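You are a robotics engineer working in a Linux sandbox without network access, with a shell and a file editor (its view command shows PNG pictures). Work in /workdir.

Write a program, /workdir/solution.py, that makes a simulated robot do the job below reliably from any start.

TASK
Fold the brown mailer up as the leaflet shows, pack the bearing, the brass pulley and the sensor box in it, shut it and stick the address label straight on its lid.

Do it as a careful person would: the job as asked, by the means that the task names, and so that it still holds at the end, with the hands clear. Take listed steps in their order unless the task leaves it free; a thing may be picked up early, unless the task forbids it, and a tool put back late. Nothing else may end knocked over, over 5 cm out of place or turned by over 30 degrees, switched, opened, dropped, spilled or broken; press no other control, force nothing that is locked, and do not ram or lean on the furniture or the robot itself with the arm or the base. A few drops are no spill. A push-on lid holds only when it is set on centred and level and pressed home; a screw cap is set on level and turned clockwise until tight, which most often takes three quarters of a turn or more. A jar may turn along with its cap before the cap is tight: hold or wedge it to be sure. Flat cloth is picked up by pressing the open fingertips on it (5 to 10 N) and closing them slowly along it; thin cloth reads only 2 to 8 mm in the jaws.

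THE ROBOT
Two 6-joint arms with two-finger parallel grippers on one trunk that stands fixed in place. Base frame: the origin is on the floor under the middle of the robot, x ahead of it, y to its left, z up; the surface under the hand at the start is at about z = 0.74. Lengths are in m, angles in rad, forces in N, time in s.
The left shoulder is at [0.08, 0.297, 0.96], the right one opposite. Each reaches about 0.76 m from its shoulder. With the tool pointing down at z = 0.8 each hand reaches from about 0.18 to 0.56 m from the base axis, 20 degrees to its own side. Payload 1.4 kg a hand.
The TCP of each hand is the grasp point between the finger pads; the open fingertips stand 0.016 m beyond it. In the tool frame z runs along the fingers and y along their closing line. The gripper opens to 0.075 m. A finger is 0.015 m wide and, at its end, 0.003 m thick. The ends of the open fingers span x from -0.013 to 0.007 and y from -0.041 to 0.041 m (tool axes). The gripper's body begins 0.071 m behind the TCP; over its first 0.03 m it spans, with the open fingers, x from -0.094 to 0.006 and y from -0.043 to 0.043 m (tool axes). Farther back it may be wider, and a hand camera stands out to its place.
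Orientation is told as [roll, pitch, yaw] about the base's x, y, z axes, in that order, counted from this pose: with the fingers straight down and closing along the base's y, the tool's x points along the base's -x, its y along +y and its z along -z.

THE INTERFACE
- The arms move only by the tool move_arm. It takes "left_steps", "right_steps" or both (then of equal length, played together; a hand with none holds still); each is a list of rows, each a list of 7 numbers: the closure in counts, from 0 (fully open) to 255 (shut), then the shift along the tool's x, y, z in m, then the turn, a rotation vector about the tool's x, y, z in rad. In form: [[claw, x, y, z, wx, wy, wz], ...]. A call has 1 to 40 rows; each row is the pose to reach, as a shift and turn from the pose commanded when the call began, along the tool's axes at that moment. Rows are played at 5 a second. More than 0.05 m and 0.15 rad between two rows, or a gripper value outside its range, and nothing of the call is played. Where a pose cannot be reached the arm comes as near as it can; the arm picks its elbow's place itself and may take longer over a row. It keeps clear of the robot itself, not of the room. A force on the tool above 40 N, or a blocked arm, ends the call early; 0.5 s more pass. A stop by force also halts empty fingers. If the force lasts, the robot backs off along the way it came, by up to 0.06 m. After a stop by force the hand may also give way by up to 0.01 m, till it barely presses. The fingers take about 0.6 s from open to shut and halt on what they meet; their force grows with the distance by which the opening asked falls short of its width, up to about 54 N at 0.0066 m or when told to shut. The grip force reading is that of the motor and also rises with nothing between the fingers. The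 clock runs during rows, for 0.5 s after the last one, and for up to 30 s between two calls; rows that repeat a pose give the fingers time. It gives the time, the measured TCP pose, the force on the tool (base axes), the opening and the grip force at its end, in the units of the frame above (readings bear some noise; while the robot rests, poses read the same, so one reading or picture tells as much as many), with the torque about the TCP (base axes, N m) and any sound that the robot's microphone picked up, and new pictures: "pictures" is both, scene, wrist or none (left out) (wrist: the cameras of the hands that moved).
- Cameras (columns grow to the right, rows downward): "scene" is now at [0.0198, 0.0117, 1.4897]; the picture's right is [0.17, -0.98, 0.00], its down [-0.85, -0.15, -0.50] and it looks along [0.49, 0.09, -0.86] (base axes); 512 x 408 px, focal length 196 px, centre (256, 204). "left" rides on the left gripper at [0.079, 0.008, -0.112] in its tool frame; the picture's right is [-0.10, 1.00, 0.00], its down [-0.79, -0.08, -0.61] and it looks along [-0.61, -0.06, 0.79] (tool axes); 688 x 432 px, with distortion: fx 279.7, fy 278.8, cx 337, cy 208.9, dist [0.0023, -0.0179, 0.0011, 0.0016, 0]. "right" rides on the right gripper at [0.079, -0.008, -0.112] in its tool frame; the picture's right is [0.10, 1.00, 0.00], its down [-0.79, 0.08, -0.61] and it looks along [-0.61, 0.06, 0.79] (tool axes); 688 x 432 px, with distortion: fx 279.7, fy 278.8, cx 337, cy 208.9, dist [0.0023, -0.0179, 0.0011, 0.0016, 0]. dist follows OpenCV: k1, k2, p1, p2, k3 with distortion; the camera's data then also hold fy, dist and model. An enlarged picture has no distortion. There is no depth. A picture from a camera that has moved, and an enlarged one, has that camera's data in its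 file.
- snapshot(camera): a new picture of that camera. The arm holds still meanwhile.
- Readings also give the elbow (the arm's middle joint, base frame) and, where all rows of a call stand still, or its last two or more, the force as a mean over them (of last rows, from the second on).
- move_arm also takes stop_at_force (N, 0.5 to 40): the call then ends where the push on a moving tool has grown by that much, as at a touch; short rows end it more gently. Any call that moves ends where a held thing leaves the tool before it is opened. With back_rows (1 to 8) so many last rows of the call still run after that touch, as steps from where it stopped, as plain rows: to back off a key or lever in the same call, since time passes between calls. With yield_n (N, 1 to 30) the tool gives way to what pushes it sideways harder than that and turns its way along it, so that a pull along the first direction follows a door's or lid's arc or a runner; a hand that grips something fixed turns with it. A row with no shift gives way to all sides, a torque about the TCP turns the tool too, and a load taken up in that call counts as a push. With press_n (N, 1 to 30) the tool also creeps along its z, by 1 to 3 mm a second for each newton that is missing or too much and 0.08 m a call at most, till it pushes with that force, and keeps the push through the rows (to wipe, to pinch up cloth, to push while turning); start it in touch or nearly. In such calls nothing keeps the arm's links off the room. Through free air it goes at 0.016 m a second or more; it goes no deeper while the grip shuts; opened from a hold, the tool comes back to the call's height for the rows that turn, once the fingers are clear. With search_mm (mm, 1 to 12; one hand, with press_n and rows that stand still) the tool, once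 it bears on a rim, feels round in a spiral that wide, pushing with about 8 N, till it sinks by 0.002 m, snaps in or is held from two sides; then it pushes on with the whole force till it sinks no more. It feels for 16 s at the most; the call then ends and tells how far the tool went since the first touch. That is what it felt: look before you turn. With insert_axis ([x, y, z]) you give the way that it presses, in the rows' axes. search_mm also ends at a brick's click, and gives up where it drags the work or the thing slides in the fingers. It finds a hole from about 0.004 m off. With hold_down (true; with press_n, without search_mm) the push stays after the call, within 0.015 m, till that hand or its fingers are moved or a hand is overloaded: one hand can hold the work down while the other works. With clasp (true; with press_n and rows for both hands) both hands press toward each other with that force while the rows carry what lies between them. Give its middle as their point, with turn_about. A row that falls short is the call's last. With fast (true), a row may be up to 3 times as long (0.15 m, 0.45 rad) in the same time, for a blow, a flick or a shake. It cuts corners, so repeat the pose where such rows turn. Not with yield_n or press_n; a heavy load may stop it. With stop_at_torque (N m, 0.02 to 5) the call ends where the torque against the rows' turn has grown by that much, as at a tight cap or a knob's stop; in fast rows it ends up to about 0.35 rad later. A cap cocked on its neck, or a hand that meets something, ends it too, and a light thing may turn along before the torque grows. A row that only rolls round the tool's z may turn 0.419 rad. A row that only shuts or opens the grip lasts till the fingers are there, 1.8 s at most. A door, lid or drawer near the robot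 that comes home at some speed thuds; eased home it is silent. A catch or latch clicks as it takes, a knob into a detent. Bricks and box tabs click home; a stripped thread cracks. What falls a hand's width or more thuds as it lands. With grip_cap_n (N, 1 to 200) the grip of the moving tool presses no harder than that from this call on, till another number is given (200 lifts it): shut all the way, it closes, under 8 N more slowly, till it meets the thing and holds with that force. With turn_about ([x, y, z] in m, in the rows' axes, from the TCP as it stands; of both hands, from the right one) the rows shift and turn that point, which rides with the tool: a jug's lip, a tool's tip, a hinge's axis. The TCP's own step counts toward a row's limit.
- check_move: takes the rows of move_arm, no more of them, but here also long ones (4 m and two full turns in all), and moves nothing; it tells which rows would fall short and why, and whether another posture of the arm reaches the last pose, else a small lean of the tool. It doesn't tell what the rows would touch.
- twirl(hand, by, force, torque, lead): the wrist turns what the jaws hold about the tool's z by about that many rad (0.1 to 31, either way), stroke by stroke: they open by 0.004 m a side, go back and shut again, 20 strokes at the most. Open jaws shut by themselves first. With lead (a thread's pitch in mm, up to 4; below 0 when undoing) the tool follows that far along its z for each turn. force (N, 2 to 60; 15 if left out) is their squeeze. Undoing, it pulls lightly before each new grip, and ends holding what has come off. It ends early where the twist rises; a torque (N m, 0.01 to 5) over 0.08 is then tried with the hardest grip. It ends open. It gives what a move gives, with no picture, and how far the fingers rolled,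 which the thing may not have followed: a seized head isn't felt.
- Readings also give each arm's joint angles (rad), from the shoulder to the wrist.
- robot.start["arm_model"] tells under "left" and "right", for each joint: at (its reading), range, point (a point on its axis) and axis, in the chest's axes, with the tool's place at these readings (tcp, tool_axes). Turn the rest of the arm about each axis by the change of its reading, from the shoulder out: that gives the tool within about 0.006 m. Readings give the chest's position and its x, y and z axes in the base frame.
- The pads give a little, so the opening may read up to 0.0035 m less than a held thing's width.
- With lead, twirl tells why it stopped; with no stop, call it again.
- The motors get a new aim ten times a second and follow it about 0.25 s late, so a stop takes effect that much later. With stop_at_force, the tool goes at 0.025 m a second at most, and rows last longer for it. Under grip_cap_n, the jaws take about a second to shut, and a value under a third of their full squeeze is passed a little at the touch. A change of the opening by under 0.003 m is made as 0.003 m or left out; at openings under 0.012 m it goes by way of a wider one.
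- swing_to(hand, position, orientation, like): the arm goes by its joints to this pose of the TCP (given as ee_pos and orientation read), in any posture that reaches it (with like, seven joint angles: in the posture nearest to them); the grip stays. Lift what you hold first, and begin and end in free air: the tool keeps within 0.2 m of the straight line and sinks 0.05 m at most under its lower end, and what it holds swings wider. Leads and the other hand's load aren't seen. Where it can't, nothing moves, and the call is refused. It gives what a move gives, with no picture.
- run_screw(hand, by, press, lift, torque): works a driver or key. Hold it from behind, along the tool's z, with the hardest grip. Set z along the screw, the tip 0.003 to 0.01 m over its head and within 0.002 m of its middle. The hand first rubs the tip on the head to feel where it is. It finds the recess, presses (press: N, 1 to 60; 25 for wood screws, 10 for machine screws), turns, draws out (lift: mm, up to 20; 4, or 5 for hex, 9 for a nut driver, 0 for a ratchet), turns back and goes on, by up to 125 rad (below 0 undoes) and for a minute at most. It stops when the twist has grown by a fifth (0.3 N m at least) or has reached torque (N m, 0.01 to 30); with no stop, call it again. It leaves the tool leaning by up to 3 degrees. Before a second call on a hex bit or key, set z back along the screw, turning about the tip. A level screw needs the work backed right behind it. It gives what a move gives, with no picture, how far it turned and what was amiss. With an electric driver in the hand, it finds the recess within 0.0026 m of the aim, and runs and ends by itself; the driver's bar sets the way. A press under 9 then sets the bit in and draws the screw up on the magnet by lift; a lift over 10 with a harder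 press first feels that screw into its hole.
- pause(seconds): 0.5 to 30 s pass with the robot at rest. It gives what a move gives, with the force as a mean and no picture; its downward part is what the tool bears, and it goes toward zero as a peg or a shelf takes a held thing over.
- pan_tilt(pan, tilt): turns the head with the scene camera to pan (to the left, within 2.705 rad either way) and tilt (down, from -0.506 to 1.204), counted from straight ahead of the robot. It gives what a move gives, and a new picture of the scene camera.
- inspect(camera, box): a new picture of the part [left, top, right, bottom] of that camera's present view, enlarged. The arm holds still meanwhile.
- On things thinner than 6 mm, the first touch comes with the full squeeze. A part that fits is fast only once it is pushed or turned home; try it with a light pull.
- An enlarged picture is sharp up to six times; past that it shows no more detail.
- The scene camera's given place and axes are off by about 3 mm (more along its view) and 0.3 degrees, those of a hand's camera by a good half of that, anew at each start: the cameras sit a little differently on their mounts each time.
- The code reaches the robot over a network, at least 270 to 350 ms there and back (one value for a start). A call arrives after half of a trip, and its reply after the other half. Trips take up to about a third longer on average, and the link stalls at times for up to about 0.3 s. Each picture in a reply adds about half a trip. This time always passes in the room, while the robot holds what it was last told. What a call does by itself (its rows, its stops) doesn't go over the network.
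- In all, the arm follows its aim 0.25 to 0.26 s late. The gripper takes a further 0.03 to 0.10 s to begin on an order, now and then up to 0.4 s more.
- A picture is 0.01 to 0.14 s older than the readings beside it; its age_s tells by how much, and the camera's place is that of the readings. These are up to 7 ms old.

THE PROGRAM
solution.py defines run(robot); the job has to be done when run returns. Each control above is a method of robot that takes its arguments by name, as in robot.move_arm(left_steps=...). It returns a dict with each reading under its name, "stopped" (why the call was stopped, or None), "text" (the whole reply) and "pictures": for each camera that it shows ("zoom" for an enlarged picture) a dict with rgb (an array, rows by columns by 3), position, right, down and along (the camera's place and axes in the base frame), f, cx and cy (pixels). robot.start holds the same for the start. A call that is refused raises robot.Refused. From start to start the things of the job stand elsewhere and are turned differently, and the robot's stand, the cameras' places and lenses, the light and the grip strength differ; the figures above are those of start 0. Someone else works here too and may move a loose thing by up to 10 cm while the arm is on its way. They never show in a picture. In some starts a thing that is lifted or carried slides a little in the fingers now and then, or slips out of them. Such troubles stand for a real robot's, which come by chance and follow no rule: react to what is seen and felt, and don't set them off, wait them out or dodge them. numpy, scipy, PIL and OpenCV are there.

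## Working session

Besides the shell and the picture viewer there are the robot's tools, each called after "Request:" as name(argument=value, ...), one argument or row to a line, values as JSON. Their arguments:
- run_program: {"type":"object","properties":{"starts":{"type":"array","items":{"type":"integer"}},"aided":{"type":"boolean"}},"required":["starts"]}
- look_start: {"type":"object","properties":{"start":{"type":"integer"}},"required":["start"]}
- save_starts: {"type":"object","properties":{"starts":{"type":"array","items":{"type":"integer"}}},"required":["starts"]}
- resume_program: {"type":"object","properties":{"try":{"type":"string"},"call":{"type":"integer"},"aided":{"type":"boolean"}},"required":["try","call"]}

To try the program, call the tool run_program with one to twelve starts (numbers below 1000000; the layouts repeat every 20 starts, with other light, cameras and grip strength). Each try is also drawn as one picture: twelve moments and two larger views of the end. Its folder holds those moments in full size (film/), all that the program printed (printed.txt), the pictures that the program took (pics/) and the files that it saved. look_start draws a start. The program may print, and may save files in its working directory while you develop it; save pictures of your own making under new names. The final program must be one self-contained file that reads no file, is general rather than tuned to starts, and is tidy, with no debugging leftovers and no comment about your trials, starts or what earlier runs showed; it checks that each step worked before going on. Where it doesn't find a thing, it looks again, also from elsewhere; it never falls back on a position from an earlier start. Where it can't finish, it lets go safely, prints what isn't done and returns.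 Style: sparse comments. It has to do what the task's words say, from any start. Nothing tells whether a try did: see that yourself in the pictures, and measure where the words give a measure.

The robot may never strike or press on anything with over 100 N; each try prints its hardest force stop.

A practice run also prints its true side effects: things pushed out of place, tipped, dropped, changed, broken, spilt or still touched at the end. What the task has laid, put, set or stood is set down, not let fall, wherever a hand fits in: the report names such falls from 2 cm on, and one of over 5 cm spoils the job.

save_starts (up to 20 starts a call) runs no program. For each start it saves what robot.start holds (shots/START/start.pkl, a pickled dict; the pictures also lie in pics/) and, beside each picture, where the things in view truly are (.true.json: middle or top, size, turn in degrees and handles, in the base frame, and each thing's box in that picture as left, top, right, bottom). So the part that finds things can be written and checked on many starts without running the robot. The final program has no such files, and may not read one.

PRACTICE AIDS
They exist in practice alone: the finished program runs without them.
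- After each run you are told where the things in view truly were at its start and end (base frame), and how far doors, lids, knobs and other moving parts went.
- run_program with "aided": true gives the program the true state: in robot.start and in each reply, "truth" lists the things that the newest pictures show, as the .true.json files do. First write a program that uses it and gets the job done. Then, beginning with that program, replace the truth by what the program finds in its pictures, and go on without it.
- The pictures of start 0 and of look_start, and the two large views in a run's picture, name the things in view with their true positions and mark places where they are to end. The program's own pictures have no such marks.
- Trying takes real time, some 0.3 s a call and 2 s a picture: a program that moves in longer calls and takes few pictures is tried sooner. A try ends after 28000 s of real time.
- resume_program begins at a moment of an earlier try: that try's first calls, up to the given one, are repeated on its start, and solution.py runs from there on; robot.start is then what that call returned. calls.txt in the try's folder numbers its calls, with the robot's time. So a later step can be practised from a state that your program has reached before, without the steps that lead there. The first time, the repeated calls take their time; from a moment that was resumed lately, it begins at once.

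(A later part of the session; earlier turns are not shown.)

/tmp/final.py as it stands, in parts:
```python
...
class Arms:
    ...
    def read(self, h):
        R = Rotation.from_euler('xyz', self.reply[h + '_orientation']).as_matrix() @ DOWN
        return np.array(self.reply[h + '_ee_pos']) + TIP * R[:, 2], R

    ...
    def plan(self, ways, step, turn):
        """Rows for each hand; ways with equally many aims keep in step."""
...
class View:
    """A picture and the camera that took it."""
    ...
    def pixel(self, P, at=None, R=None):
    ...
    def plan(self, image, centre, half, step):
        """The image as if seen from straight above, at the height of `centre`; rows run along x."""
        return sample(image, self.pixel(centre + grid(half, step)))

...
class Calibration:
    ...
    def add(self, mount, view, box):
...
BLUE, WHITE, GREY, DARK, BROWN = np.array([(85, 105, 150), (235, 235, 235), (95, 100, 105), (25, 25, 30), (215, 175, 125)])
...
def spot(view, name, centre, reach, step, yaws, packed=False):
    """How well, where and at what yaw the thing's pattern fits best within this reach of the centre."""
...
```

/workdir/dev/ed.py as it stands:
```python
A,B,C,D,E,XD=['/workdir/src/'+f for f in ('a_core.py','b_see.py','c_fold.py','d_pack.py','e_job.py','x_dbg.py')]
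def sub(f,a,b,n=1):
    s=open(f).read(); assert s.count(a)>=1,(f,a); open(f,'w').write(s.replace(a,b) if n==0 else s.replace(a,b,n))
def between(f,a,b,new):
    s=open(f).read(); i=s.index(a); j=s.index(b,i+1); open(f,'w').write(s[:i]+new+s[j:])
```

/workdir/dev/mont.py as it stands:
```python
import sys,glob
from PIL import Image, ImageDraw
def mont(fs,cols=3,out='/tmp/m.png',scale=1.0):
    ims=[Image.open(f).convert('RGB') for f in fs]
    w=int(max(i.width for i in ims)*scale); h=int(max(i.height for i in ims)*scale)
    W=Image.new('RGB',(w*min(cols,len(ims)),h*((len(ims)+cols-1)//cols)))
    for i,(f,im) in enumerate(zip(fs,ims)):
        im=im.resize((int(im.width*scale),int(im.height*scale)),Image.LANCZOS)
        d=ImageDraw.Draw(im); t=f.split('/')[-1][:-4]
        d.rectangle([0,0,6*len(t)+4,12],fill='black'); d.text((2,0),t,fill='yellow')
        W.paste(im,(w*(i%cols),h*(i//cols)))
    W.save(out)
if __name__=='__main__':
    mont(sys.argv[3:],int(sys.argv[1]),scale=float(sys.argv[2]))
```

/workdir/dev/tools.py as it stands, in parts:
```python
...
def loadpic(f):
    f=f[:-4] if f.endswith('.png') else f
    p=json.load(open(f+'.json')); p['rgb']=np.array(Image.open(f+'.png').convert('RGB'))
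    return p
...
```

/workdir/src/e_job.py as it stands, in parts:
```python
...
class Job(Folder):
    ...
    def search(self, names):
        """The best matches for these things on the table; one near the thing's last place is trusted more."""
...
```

View /workdir/runs/095_start150/film.png

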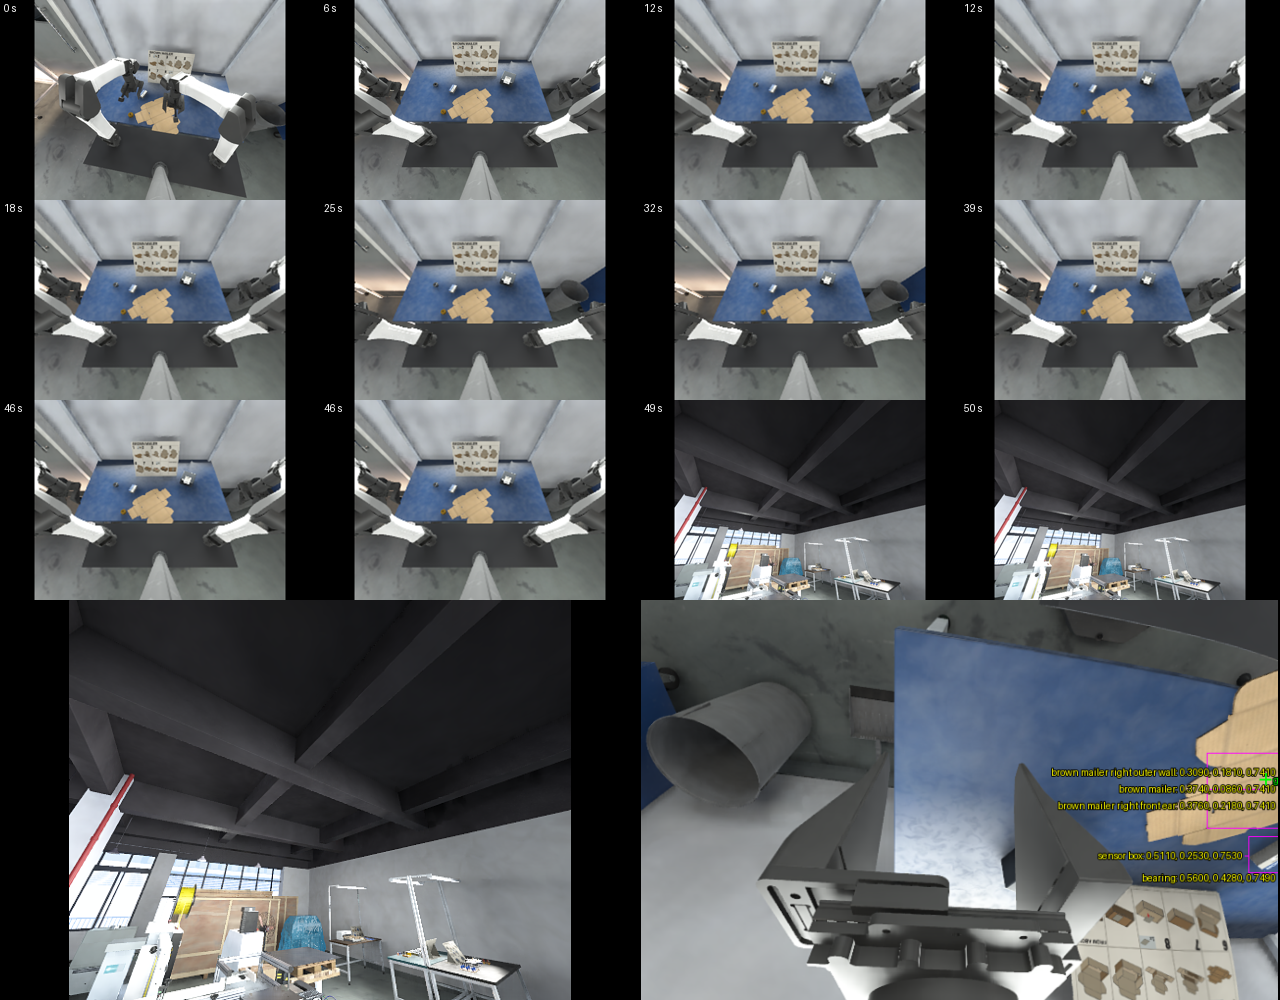

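```bash
cd /workdir; cat src/b_see.py
```

```text
# ---------------------------------------------------------------- cameras

class View:
    """A picture and the camera that took it."""

    def __init__(self, picture, card=None):
        self.rgb = np.asarray(picture['rgb'])
        self.at = np.array(picture['position'], float)
        self.R = Rotation.from_matrix(np.column_stack([picture[k] for k in ('right', 'down', 'along')])).as_matrix()
        self.f = np.array([picture['f'], picture.get('fy') or picture['f']])
        self.c = np.array([picture['cx'], picture['cy']]) - 0.5
        self.dist = picture.get('dist')
        self.size = np.array(self.rgb.shape[1::-1])
        im = cv2.GaussianBlur(self.rgb.astype(np.float32), (0, 0), 0.7)
        self.warmth = (im[..., 0] - im[..., 2]) / (im[..., 0] + im[..., 2] + 40)
        self.brown = np.clip(8 * (self.warmth + 0.15 - (card or np.percentile(self.warmth, 96))), -1, 1)

    def pixel(self, P, at=None, R=None):
        v = (P - (self.at if at is None else at)) @ (self.R if R is None else R)
        z = np.maximum(v[..., 2], 1e-3)
        x, y = v[..., 0] / z, v[..., 1] / z
        if self.dist is not None:
            k1, k2, p1, p2, k3 = self.dist
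            r = np.minimum(x * x + y * y, 2.6)
            g = 1 + r * (k1 + r * (k2 + r * k3))
            x, y = x * g + 2 * p1 * x * y + p2 * (r + 2 * x * x), y * g + p1 * (r + 2 * y * y) + 2 * p2 * x * y
        return np.stack([x, y], -1) * self.f + self.c

    def inside(self, q, margin=0):
        return ((q > margin) & (q < self.size - 1 - margin)).all(-1)

    def plan(self, image, centre, half, step):
        """The image as if seen from straight above, at the height of `centre`; rows run along x."""
        return sample(image, self.pixel(centre + grid(half, step)))

    def cast(self, P, z=TABLE):
        """Where the sight lines through these points meet a level plane."""
        return self.at + (P - self.at) * ((z - self.at[2]) / (P[..., 2:] - self.at[2]))


class Eye:
    """The head camera, turned to the table."""

    def __init__(self, robot):
        self.robot, self.ahead = robot, 0.0
        picture = robot.pan_tilt(pan=0, tilt=1.1)['pictures']['scene']
        self.card = np.percentile(View(picture).warmth, 99.3)
        self.wide = View(picture, self.card)

    def zoom(self, centre, radius):
        q, size = self.wide.pixel(centre + radius * np.array([X, -X, Y, -Y])), self.wide.size
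        half = size * np.clip((np.ptp(q, axis=0) / size).max(), 1 / 6, 1) / 2
        mid = np.clip((q.min(0) + q.max(0)) / 2, half, size - half)
        view = View(self.robot.inspect(camera='scene', box=[round(k) for k in (*mid - half, *mid + half)])['pictures']['zoom'], self.card)
        view.at += self.ahead * self.wide.R[:, 2]
        return view

    def gauge(self, box):
        """Corrects the camera's place along its view by the known size of the flat blank."""
        view = self.zoom(box.at(0, 70), 0.24)
        rim = Rim(view, box, {})
        q = view.pixel(rim.points(outlines(box, {}, view.at)))
        seen, ok = seek_edges(view, q, rim.normal, 5)
        outward = ((q - q.mean(0)) * rim.normal).sum(1)
        scale = np.linalg.lstsq(np.c_[outward, rim.normal][ok], ((seen - q) * rim.normal).sum(1)[ok], rcond=None)[0][0]
        self.ahead += np.clip(scale * np.linalg.norm(box.centre - view.at), -0.015, 0.015)


def grid(half, step):
    k = np.arange(-round(half / step), round(half / step) + 1) * step
    return k[:, None, None] * X + k[:, None] * Y


def best_match(image, template, yaws, step, method):
    """The score, shift from the image's middle and yaw at which the template fits best."""
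    found = []
    for yaw in yaws:
        score = cv2.matchTemplate(image, template(yaw).astype(np.float32), method)
        k = np.unravel_index(score.argmax(), score.shape)
        found.append((score[k], np.r_[k - (np.array(score.shape) - 1) / 2, 0] * step, yaw))
    return max(found, key=lambda f: f[0])


def sample(image, q):
    m = np.clip(q, -1e4, 1e4).astype(np.float32).reshape(len(q), -1, 2)
    return cv2.remap(image, m, None, cv2.INTER_LINEAR).reshape(q.shape[:-1] + image.shape[2:])


def seek_edges(view, q, n, reach):
    """Where card gives way to background along each normal."""
    d = np.arange(-reach - 2, reach + 2.01, 0.5)
    s = sample(view.brown, q[:, None] + n[:, None] * d[None, :, None])
    sharp = np.maximum(s[:, 2:-6] - s[:, 6:-2], 0)
    k = (s[:, :-8] - s[:, 8:] + sharp).argmax(1)
    i, d = np.arange(len(k)), d[4:-4]
    found = (s[i, k] > 0.15) & (s[i, k + 8] < -0.15) & view.inside(q, reach + 3)
    w = sharp ** 2 * (abs(d[None] - d[k][:, None]) <= 2)
    return q + n * ((w * d).sum(1) / (w.sum(1) + 1e-9))[:, None], found


def robust_step(f, x, prior, scale):
    r = f(x)
    J = np.stack([(f(x + e * 1e-5) - r) / 1e-5 for e in np.eye(len(x))], 1)
    w = 1 / (1 + (r / scale) ** 2)
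    H = J.T @ (J * w[:, None]) + np.diag(prior)
    return x - np.linalg.solve(H, J.T @ (w * r)), r, H


# ---------------------------------------------------------------- finding the mailer

CARD = 2.6 * MM
PANELS = {  # the panel it hangs on, the hinge's axis and place, and the outline, in mm on the flat blank
    'base': (None, X, 0, [(88.3, -51.5), (88.3, 51.5)]),
    'front': ('base', -X, 51.5, [(0, -95), (7.5, -98.5), (11.5, -105.7), (86, -105.7), (86, -51.5)]),
    'back': ('base', X, 51.5, [(86, 51.5), (86, 104.5)]),
    'lid': ('back', X, 104.5, [(78.5, 104.5), (78.5, 204.5)]),
    'flap': ('lid', X, 204.5, [(73, 204.5), (73, 231), (71.2, 239.5), (65.7, 247.4), (58, 251.7), (50, 253.2)]),
    'front ear': ('front', -Y, 85, [(85, -103.6), (107.5, -102.3), (133.3, -87.5), (133.3, -59.5), (129.5, -55.2), (85, -55.2)]),
    'back ear': ('back', -Y, 85, [(85, 55.2), (129.5, 55.2), (133.3, 59.5), (133.3, 87.5), (107.5, 102), (85, 103.3)]),
    'wing': ('lid', -Y, 77, [(77, 107.5), (80.5, 107.5), (92.8, 112.9), (100.8, 119.5), (110.5, 131.5), (122, 150.9), (122, 183), (77, 199.7)]),
    'outer': ('base', -Y, 88.3, [(88.3, -53.6), (141.5, -53.6), (141.5, 53.6), (88.3, 53.6)]),
    'top': ('outer', -Y, 141.5, [(141.5, -49.5), (148, -49.2), (148, 49.2), (141.5, 49.5)]),
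    'inner': ('top', -Y, 148, [(148, -49.2), (200.5, -46.2), (200.5, 46.2), (148, 49.2)])}


class Box:
    """A place on the table. For the mailer, u runs to its right and v toward its lid, from the middle of its base."""

    def __init__(self, centre, yaw):
        self.centre, self.yaw = np.array([centre[0], centre[1], TABLE]), yaw
        self.R = rot(Z * yaw)
        self.u, self.v = self.R[:, 0], self.R[:, 1]

    def at(self, u, v, z=0.0):
        return self.centre + self.R @ np.array([u, v, z]) * MM


def outlines(box, folds, eye=None):
    """The corners of each panel's half, on the face turned to the eye. Folds are in degrees, by panel or by hand and panel."""
    shapes = []
    for h in HANDS:
        M, poses = box.R * [-SIDE[h], 1, 1], {None: (np.eye(3), 0 * Z)}
        for name, (parent, axis, place, corners) in PANELS.items():
            R, p = poses[parent]
            hinge, turn = place * np.cross(Z, axis), rot(axis * folds.get(f'{h} {name}', folds.get(name, 0)) * DEG)
            R, p = poses[name] = R @ turn, p + R @ (hinge - turn @ hinge)
            if axis[0]:
                corners = corners + [(0, corners[-1][1]), (0, corners[0][1])]
            P = box.centre + (np.array(corners) @ R.T[:2] + p + 1.3 * Z) @ M.T * MM
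            face = M @ R[:, 2]
            shapes.append(P if eye is None else P + 1.1 * MM * face * np.sign((eye - P[0]) @ face))
    return shapes


def corners_on(P, centre, half, step):
    return np.round(((P - centre)[:, 1::-1] / step + round(half / step)) * 16).astype(np.int32)


def shadow(view, shapes, centre, half, step):
    """The part of the table round `centre` that the shapes hide from the camera."""
    mask = np.zeros((2 * round(half / step) + 1,) * 2, np.uint8)
    for P in shapes:
        cv2.fillPoly(mask, [corners_on(view.cast(P), centre, half, step)], 1, shift=4)
    return mask


class Rim:
    """Points on those edges of the mailer that a camera sees against the background."""

    def __init__(self, view, box, folds):
        shapes = outlines(box, folds, view.at)
        a, b = self.ends(shapes)
        length = np.linalg.norm(b - a, axis=1)
        counts = np.where(length > 0.009, length // 0.005, 0).astype(int)
        self.edge = np.repeat(np.arange(len(a)), counts)
        self.share = np.concatenate([0.5 + (1 - 0.005 / d) * ((np.arange(n) + 0.5) / n - 0.5) for d, n in zip(length, counts) if n])[:, None]
        P = self.points(shapes)
        ahead = P + ((b - a) / (length[:, None] + 1e-9))[self.edge] * MM
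        flat, across = view.cast(P), units(np.cross(view.cast(ahead) - view.cast(P), Z))
        mask = shadow(view, shapes, box.centre, 0.5, MM).astype(np.float32)
        side = sum(sample(mask, (flat - box.centre + k * across)[:, 1::-1] / MM + 500) * -np.sign(k) for k in (-0.004, -0.002, 0.002, 0.004))
        q = view.pixel(P)
        n = units((view.pixel(ahead) - q)[:, ::-1] * [1, -1])
        n *= np.sign(side * (n * (view.pixel(flat + across * MM) - q)).sum(1))[:, None]
        keep = (abs(side) > 1.8) & view.inside(q, 6)
        self.edge, self.share, self.normal = self.edge[keep], self.share[keep], n[keep]

    def ends(self, shapes):
        return np.vstack(shapes), np.vstack([np.roll(s, -1, 0) for s in shapes])

    def points(self, shapes):
        a, b = self.ends(shapes)
        return a[self.edge] + (b - a)[self.edge] * self.share


def search_mailer(view, guess, folds, reach, turn):
    """The place near the guess where the brown patch has the mailer's shape."""
    step, half = 0.004, 0.28

    def template(yaw):
        mask = shadow(view, outlines(Box(guess.centre, yaw), folds), guess.centre, half, step)
        return 2.0 * mask - cv2.dilate(mask, np.ones((9, 9))) - 0.7 * cv2.erode(mask, np.ones((9, 9)))

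    image = view.plan(view.brown, guess.centre, half + reach, step)
    _, shift, yaw = best_match(image, template, guess.yaw + np.arange(-turn, turn + 1, 3) * DEG, step, cv2.TM_CCORR)
    return Box(guess.centre + shift, wrap(yaw))


def scan_folds(view, box, folds, free):
    """The angles of the free folds that match the brown patch best; in doubt they stay as they were expected."""
    def match(name, angle):
        mask = np.zeros(view.brown.shape, np.uint8)
        for P in outlines(box, {**folds, name: angle}):
            cv2.fillPoly(mask, [np.round(view.pixel(P) * 16).astype(np.int32)], 1, shift=4)
        return (view.brown * mask).sum() - 3 * abs(angle - folds.get(name, 0))

    for name in free:
        folds = {**folds, name: max(range(0, 111, 3), key=lambda angle: match(name, angle))}
    return folds


def fit_mailer(view, box, folds, free=()):
    """Fits the place and the free folds to the edges seen; also gives the share of the edges that were found."""
    def state(x):
        return Box(box.centre[:2] + x[:2], box.yaw + x[2]), {**folds, **{k: folds.get(k, 0) + a / DEG for k, a in zip(free, x[3:])}}

    x = np.zeros(3 + len(free))
    for reach in (12, 10, 8, 6, 4, 3, 3):
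        rim = Rim(view, *state(x))

        def pixels(x):
            return view.pixel(rim.points(outlines(*state(x), view.at)))

        seen, ok = seek_edges(view, pixels(x), rim.normal, reach)
        if ok.sum() < 15:
            return box, folds, 0.0
        for _ in range(2):
            x, r, _ = robust_step(lambda x: ((pixels(x) - seen) * rim.normal).sum(1)[ok], x, [1e4, 1e4, 300] + [60] * len(free), reach / 4)
    return *state(x), (abs(r) < 1.5).sum() / len(ok)


def place_camera(view, box, span):
    """A hand camera's true place, from the outline of the flat blank."""
    shapes = outlines(box, {}, view.at)
    rim, view = Rim(view, box, {}), copy.copy(view)
    P = rim.points(shapes)
    if len(P) < 25:
        return None

    def match(R):
        q = view.pixel(P, R=R)
        return (sample(view.brown, q - 5 * rim.normal) - sample(view.brown, q + 5 * rim.normal)).sum()

    turns = np.arange(-span, span + 0.1)
    at, R = view.at, max((view.R @ rot(np.array([a, b, c]) * DEG) for a in turns for b in turns for c in (-3, 0, 3)), key=match)
    x = np.zeros(6)
    for reach in (12, 10, 8, 6, 4, 3, 3):
        view.at, view.R = at + x[:3], rot(x[3:]) @ R
        rim = Rim(view, box, {})
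        P = rim.points(shapes)
        seen, ok = seek_edges(view, view.pixel(P), rim.normal, reach)
        if ok.sum() < 25:
            return None
        for _ in range(3):
            x, r, H = robust_step(lambda x: ((view.pixel(P, at + x[:3], rot(x[3:]) @ R) - seen) * rim.normal).sum(1)[ok],
                                  x, [1e3] * 3 + [10] * 3, reach / 5)
    return (at + x[:3], rot(x[3:]) @ R, np.linalg.inv(H)) if np.median(abs(r)) < 0.5 else None


class Calibration:
    """Fits both arms' joint errors, their cameras' seats and the head camera's offset to the places found for the hand cameras."""
    SPREAD = np.array(([0.05] * 6 + [0.0015] * 3 + [0.003] * 3) * 2 + [0.005, 0.005, 0.002])

    def __init__(self, arms):
        self.arms, self.shots, self.x = arms, [], np.zeros(27)

    def camera(self, h, q, place, axes, x):
        own = x[12 * HANDS.index(h):]
        p, R = forward(h, q + own[:6])[:2]
        return p + R @ (place + own[6:9]) + x[24:], R @ rot(own[9:12]) @ axes

    def mount(self, h, view):
        p, R = self.arms.read(h)
        return h, self.arms.joints(h), R.T @ (view.at - p), R.T @ view.R

    def correct(self, h, view):
        view.at, view.R = self.camera(*self.mount(h, view), self.x)
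        return view

    def count(self, h):
        return sum(shot[0][0] == h for shot in self.shots)

    def add(self, mount, view, box):
        view.at, view.R = self.camera(*mount, self.x)
        fit = place_camera(view, box, 3 if self.count(mount[0]) > 1 else 7)
        if fit is None:
            return
        spread = fit[2] * 0.1 + np.diag([0.001 ** 2] * 3 + [0.0035 ** 2] * 3)
        self.shots.append((mount, fit[0], fit[1], np.linalg.cholesky(np.linalg.inv(spread)).T))

        def miss(x):
            out = [x / self.SPREAD]
            for m, at, R, weight in self.shots:
                p, Q = self.camera(*m, x)
                out.append(weight @ np.r_[p - at, rotvec(Q @ R.T)])
            return np.concatenate(out)

        self.x = least_squares(miss, self.x, loss='soft_l1', f_scale=2.0, x_scale=self.SPREAD).x
        self.arms.offset, self.arms.shift = {'left': self.x[:6], 'right': self.x[12:18]}, self.x[24:]


# ---------------------------------------------------------------- finding the other things

BLUE, WHITE, GREY, DARK, BROWN = np.array([(85, 105, 150), (235, 235, 235), (95, 100, 105), (25, 25, 30), (215, 175, 125)])
BRASS = np.array([[(105, 85, 35), (95, 65, 15)], [(185, 140, 55), (125, 85, 25)], [(245, 230, 120), (140, 110, 35)],
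                  [(255, 240, 130), (225, 170, 45)], [(255, 255, 230), (185, 150, 70)]])
PRINT = [(WHITE, 26, 39, 0, 0, 0, 0, 0), (WHITE * 0.6, 18, 5.5, 0, 0, 29.5, 0, 0), (WHITE * 0.8, 22, 3, 0, 0, 17, 0, 0), (WHITE * 0.7, 18, 6, 0, 0, -23, 0, 0)]
LOOKS = {  # the top's height, half the pattern's width, and its patches in each light: colour, half sizes, rounding, middle, depths (mm)
    'bearing': (18, 30, [((DARK + BLUE) / 2, 0, 0, 23.2, 0, 0, 0, 18), (WHITE, 0, 0, 23.2, 0, 0, 0, 0), (GREY, 0, 0, 19, 0, 0, 0, 0),
                         (WHITE, 0, 0, 13.2, 0, 0, 0, 0), (DARK, 0, 0, 9.6, 0, 0, 0, 0)]),
    'pulley': (26, 30, *([(side, 0, 0, 21, 0, 0, hub, hub + 18), (top, 0, 0, 21, 0, 0, hub, hub), (side, 0, 0, 12, 0, 0, 0, hub),
                          (top, 0, 0, 12, 0, 0, 0, 0), (DARK, 0, 0, 4.8, 0, 0, 0, 0)] for top, side in BRASS for hub in (8, 0))),
    'sensor box': (26, 48, [(GREY * 1.2, 39, 22, 0, 0, 0, 0, 26), (WHITE, 39, 22, 0, 0, 0, 0, 0), (BLUE * 1.1, 39, 9, 0, 0, 13, 0, 0),
                            ((BLUE + WHITE) / 2, 33, 5.5, 0, 0, 13, 0, 0), (WHITE * 0.7, 18, 4, 0, -14, -13, 0, 0)]),
    'label': (75, 58, [((GREY + DARK) / 2, 59, 53, 0, 0, 47, 0, 75), (GREY, 59, 53, 0, 0, 47, 0, 0), (WHITE * 0.8, 50, 4, 0, 0, -12, 0, 0), *PRINT]),
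    'stuck label': (54, 46, [(BROWN, 70, 70, 0, 0, 0, 0, 0), *PRINT])}
LEAFLET = 0.19


def spot(view, name, centre, reach, step, yaws, packed=False):
    """How well, where and at what yaw the thing's pattern fits best within this reach of the centre."""
    top, half, *patterns = LOOKS[name]
    centre = np.r_[centre[:2], TABLE + top * MM + CARD * packed]
    slant = (view.at - centre) / (view.at - centre)[2]
    ring = np.array([heading(a) for a in (np.arange(24) + 0.5) * 15 * DEG])

    def template(patches, yaw):
        image = np.full(grid(half * MM, step).shape, BROWN * 0.7 if packed else BLUE, np.uint8).repeat(3, 0).repeat(3, 1)
        for colour, a, b, radius, u, v, *depths in patches:
            P = (ring * radius + np.sign(ring) * (a, b, 0) + (u, v, 0)) @ rot(Z * yaw).T
            corners = corners_on(np.vstack([P + depth * slant for depth in depths]) * MM, 0, len(image) // 2 * step / 3, step / 3)
            cv2.fillConvexPoly(image, cv2.convexHull(corners), colour.tolist(), shift=4)
        return cv2.GaussianBlur(image, (0, 0), 1.5)[1::3, 1::3]

    image = view.plan(view.rgb.astype(np.float32), centre, half * MM + reach, step)
    score, shift, yaw = max((best_match(image, functools.partial(template, patches), yaws, step, cv2.TM_CCOEFF_NORMED)
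                             for patches in patterns), key=lambda f: f[0])
    return score, Box(centre + shift, wrap(yaw))


def find_leaflet(view):
    """The middle of the leaflet's foot, with v pointing behind it."""
    step, half, centre = 0.004, 0.24, np.array([0.68, 0, TABLE])

    def template(yaw):
        u, v, _ = np.moveaxis(grid(half, step) @ rot(Z * yaw), -1, 0)
        paper = (abs(u) < LEAFLET) & (v > 0) & (v < 0.03)
        frame = (abs(u) < LEAFLET + 0.03) & (abs(v) < 0.03) & ~paper
        return paper / paper.sum() - frame / frame.sum()

    rgb = view.rgb.astype(np.float32)
    image = view.plan(np.minimum(rgb[..., 0], rgb[..., 2]) - abs(rgb[..., 0] - rgb[..., 2]), centre, half + 0.25, step)
    _, shift, yaw = best_match(image, template, np.arange(-120, -59, 2) * DEG, step, cv2.TM_CCORR)
    return Box(centre + shift, yaw)


def table_edge(view, start, way):
    """How far from the start the blue table top can be seen to reach that way."""
    k = np.arange(0, 0.35, 0.002)
    P = start + k[:, None, None] * way + np.arange(-0.15, 0.15, 0.005)[:, None] * np.cross(Z, way) * (1 + 2 * abs(way[0]))
    blue = np.percentile(-sample(view.warmth, view.pixel(P)), 70, axis=1)
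    return start + way * k[np.flatnonzero(blue < 0.6 * np.median(blue[:30])).min(initial=len(k) - 1)]
```

```bash
cd /workdir; python3 dev/mont.py 3 0.8 runs/095_start150/pics/007_zoom.png runs/095_start150/pics/011_zoom.png runs/095_start150/pics/012_zoom.png runs/095_start150/pics/014_zoom.png runs/095_start150/pics/018_zoom.png runs/095_start150/pics/020_zoom.png; cat dev/t_part4.py; cat dev/lib.py
```

```text
exec(open('/workdir/dev/lib.py').read())
import re
def truth(k):
    T={}
    for c in ('scene','left','right'):
        for t in json.load(open(f'/workdir/shots/{k%20}/pics/000_{c}.true.json'))['things']: T[t['name']]=t
    return T
def seek(view,name,centre,reach,packed=False):
    turning = name not in ('bearing', 'pulley')
    place = spot(view, name, centre, reach, 0.002, np.arange(0, 360, 10 if turning else 360) * DEG, packed)[1]
    return spot(view, name, place.centre, 0.008, 0.0007, place.yaw + (np.arange(-7, 8) * DEG if turning else np.zeros(1)), packed)
for n in ('063','064','066'):
    v=View(loadpic(f'/workdir/runs/094_start139/pics/{n}_zoom.png'),0.25); s,p=seek(v,'pulley',np.array([.49,.33]),0.06); print(n,'%.2f'%s,p.centre)
for d in sorted(glob.glob('/workdir/runs/09[2-4]_*')):
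    k=int(re.search(r'start(\d+)',d)[1]); T=truth(k)
    if 'brass pulley' not in T: continue
    for f in sorted(glob.glob(d+'/pics/00[5-9]_zoom.png')):
        p=loadpic(f); v=View(p,0.25); c=np.array(T['brass pulley']['centre'])
        if not (600<p['f']<760 and v.pixel(np.array([.45,.24,.74]))[0]>200 and v.pixel(np.array([.45,.24,.74]))[0]<320): continue
        t0=time.time(); s,pl=seek(v,'pulley',np.array([0.45,0.24]),0.29); t=time.time()-t0
        rgb=v.rgb.copy(); q=v.pixel(c); w=View({**p,'rgb':cv2.circle(rgb.copy(),tuple(int(x) for x in q),34,np.median(rgb.reshape(-1,3),0).tolist(),-1)},0.25)
        s2,p2=seek(w,'pulley',np.array([0.45,0.24]),0.29)
        def brass(v,pl): return v.plan(v.warmth,np.r_[pl.centre[:2],.76],0.014,0.002).mean()-np.percentile(v.warmth,92)
        print(k,'%.2f err %s w %.2f| false %.2f w %.2f t %.2f'%(s,np.round((pl.centre-c)[:2]*1000),brass(v,pl),s2,brass(w,p2),t)); break
import sys,glob,pickle,json,time
sys.path.insert(0,'/workdir/dev')
from tools import loadpic
from PIL import Image
exec(''.join(open('/workdir/src/'+f).read() for f in ('a_core.py','b_see.py')))
np.set_printoptions(linewidth=200,suppress=True)
```

View /tmp/m.png

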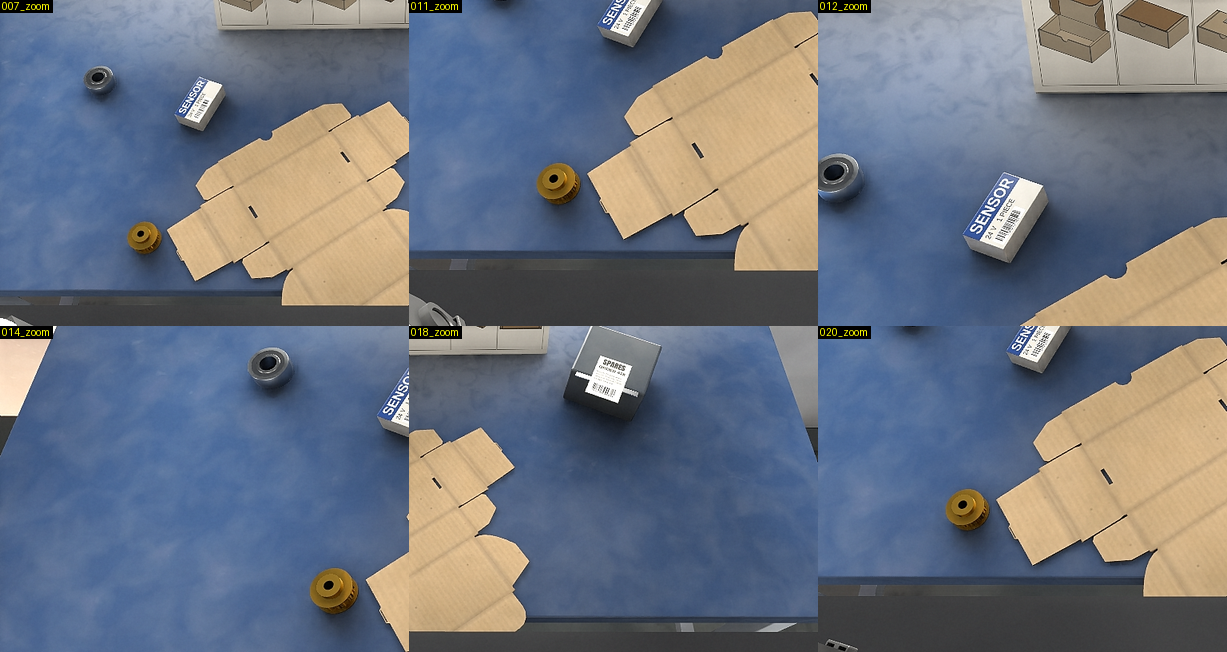

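```bash
cd /workdir; cat > dev/t_bear.py <<'EOF'
exec(open('/workdir/dev/lib.py').read())
import re
def truth(k):
    T={}
    for c in ('scene','left','right'):
        for t in json.load(open(f'/workdir/shots/{k%20}/pics/000_{c}.true.json'))['things']: T[t['name']]=t
    return T
cases=[]; seen=set()
for d in sorted(glob.glob('/workdir/runs/0[789]*_start*'),reverse=True):
    k=int(re.search(r'start(\d+)',d)[1]); T=truth(k)
    if 'bearing' not in T or k in seen: continue
    for f in sorted(glob.glob(d+'/pics/00[5-9]_zoom.png')):
        p=loadpic(f); v=View(p,0.25); c=np.array(T['bearing']['centre'])
        if not (600<p['f']<760 and v.pixel(np.array([.45,.24,.74]))[0]>200 and v.pixel(np.array([.45,.24,.74]))[0]<320): continue
        cases.append((k,f,c)); seen.add(k); break
pickle.dump(cases,open('/tmp/bear.pkl','wb'))
tiles=[]
for k,f,c in cases:
    v=View(loadpic(f),0.25); im=v.plan(v.rgb,np.r_[c[:2],.758],0.04,0.0007)[::-1,::-1].copy()
    cv2.putText(im,str(k),(2,12),0,0.4,(255,255,0)); tiles.append(im)
while len(tiles)%12: tiles.append(0*tiles[0])
Image.fromarray(np.vstack([np.hstack(tiles[i:i+12]) for i in range(0,len(tiles),12)])).save('/tmp/m.png'); print(len(cases))
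EOF
python3 dev/t_bear.py
```

```text
76
```

View /tmp/m.png

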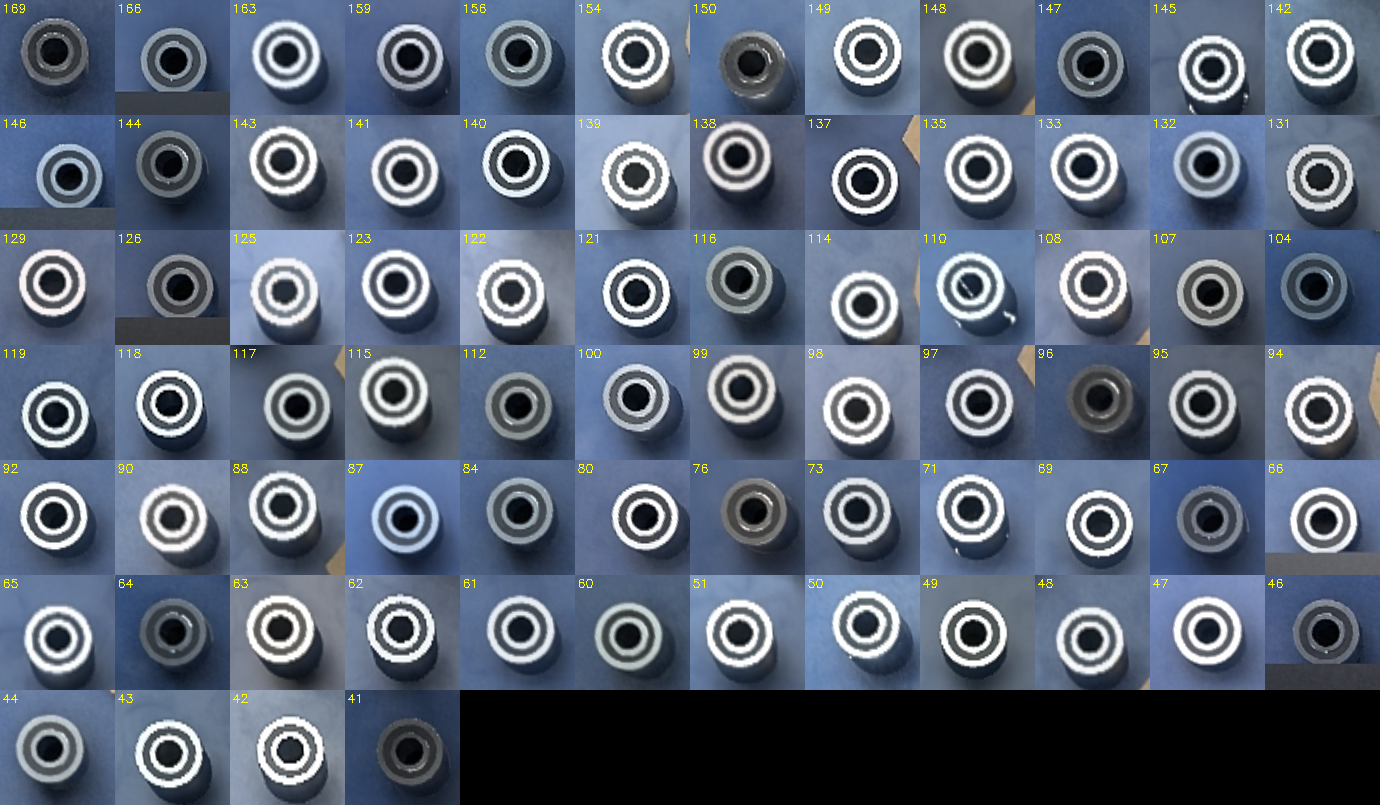

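```bash
cd /workdir; cp -r src src_old9; cat > /tmp/e.py <<'EOF'
exec(open('/workdir/dev/ed.py').read())
sub(B,"""    'bearing': (18, 30, [((DARK + BLUE) / 2, 0, 0, 23.2, 0, 0, 0, 18), (WHITE, 0, 0, 23.2, 0, 0, 0, 0), (GREY, 0, 0, 19, 0, 0, 0, 0),
                         (WHITE, 0, 0, 13.2, 0, 0, 0, 0), (DARK, 0, 0, 9.6, 0, 0, 0, 0)]),""",
"""    'bearing': (18, 30, *([(side * BLUE, 0, 0, 23.2, 0, 0, 0, 18), (ring * GREY, 0, 0, 23.2, 0, 0, 0, 0), (seal * GREY, 0, 0, 19, 0, 0, 0, 0),
                           (ring * GREY, 0, 0, 13.2, 0, 0, 0, 0), (DARK, 0, 0, 9.6, 0, 0, 0, 0)] for side, ring, seal in STEEL)),""")
sub(B,"PRINT = [","STEEL = (0.6, 2.35, 1.0), (0.7, 1.45, 0.85), (0.85, 0.95, 0.7)\nPRINT = [")
EOF
python3 /tmp/e.py
cat > dev/t_bear2.py <<'EOF'
exec(open('/workdir/dev/lib.py').read())
def seek(view,name,centre,reach,packed=False):
    place = spot(view, name, centre, reach, 0.002, np.zeros(1), packed)[1]
    return spot(view, name, place.centre, 0.008, 0.0007, np.zeros(1), packed)
rows=[]
for k,f,c in pickle.load(open('/tmp/bear.pkl','rb')):
    p=loadpic(f); v=View(p,0.25)
    s,pl=seek(v,'bearing',np.array([0.45,0.24]),0.29)
    q=v.pixel(c); w=View({**p,'rgb':cv2.inpaint(v.rgb.copy(),cv2.circle(np.zeros(v.rgb.shape[:2],np.uint8),tuple(int(x) for x in q),30,255,-1),3,cv2.INPAINT_TELEA)},0.25)
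    s2,p2=seek(w,'bearing',np.array([0.45,0.24]),0.29)
    rows.append((s,k,np.round((pl.centre-c)[:2]*1000),s2,np.round(p2.centre[:2],2)))
for r in sorted(rows,key=lambda r:r[0])[:14]: print('%.2f %d %s false %.2f %s'%r)
print()
for r in sorted(rows,key=lambda r:-r[3])[:10]: print('%.2f %d %s false %.2f %s'%r)
print(max(np.linalg.norm(r[2]) for r in rows))
EOF
python3 dev/t_bear2.py
```

```text
0.76 150 [-5. -3.] false 0.71 [0.52 0.4 ]
0.79 96 [ 3. -6.] false 0.72 [0.28 0.39]
0.80 64 [ 1. -1.] false 0.73 [0.22 0.21]
0.85 76 [ 4. -4.] false 0.73 [0.29 0.39]
0.85 46 [ 0. -3.] false 0.54 [0.67 0.09]
0.85 144 [6. 2.] false 0.55 [0.22 0.21]
0.87 104 [1. 6.] false 0.75 [0.22 0.22]
0.87 41 [-3. -5.] false 0.74 [0.37 0.24]
0.87 169 [4. 2.] false 0.62 [0.38 0.02]
0.88 156 [ 3. -1.] false 0.76 [0.28 0.39]
0.88 125 [-3.  2.] false 0.62 [0.63 0.13]
0.88 67 [-1. -2.] false 0.80 [0.27 0.18]
0.88 116 [5. 6.] false 0.78 [0.28 0.4 ]
0.88 112 [-2. -1.] false 0.80 [0.29 0.27]

0.92 147 [-5.  1.] false 0.82 [0.26 0.18]
0.90 132 [6. 1.] false 0.81 [0.29 0.28]
0.92 87 [-1. -2.] false 0.80 [0.27 0.18]
0.88 67 [-1. -2.] false 0.80 [0.27 0.18]
0.88 112 [-2. -1.] false 0.80 [0.29 0.27]
0.94 60 [-3.  3.] false 0.78 [0.32 0.43]
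0.88 116 [5. 6.] false 0.78 [0.28 0.4 ]
0.93 141 [-0. -1.] false 0.78 [0.37 0.24]
0.95 121 [-4. -3.] false 0.77 [0.36 0.24]
0.91 44 [-1.  5.] false 0.77 [0.21 0.22]
13.038404810405298
```

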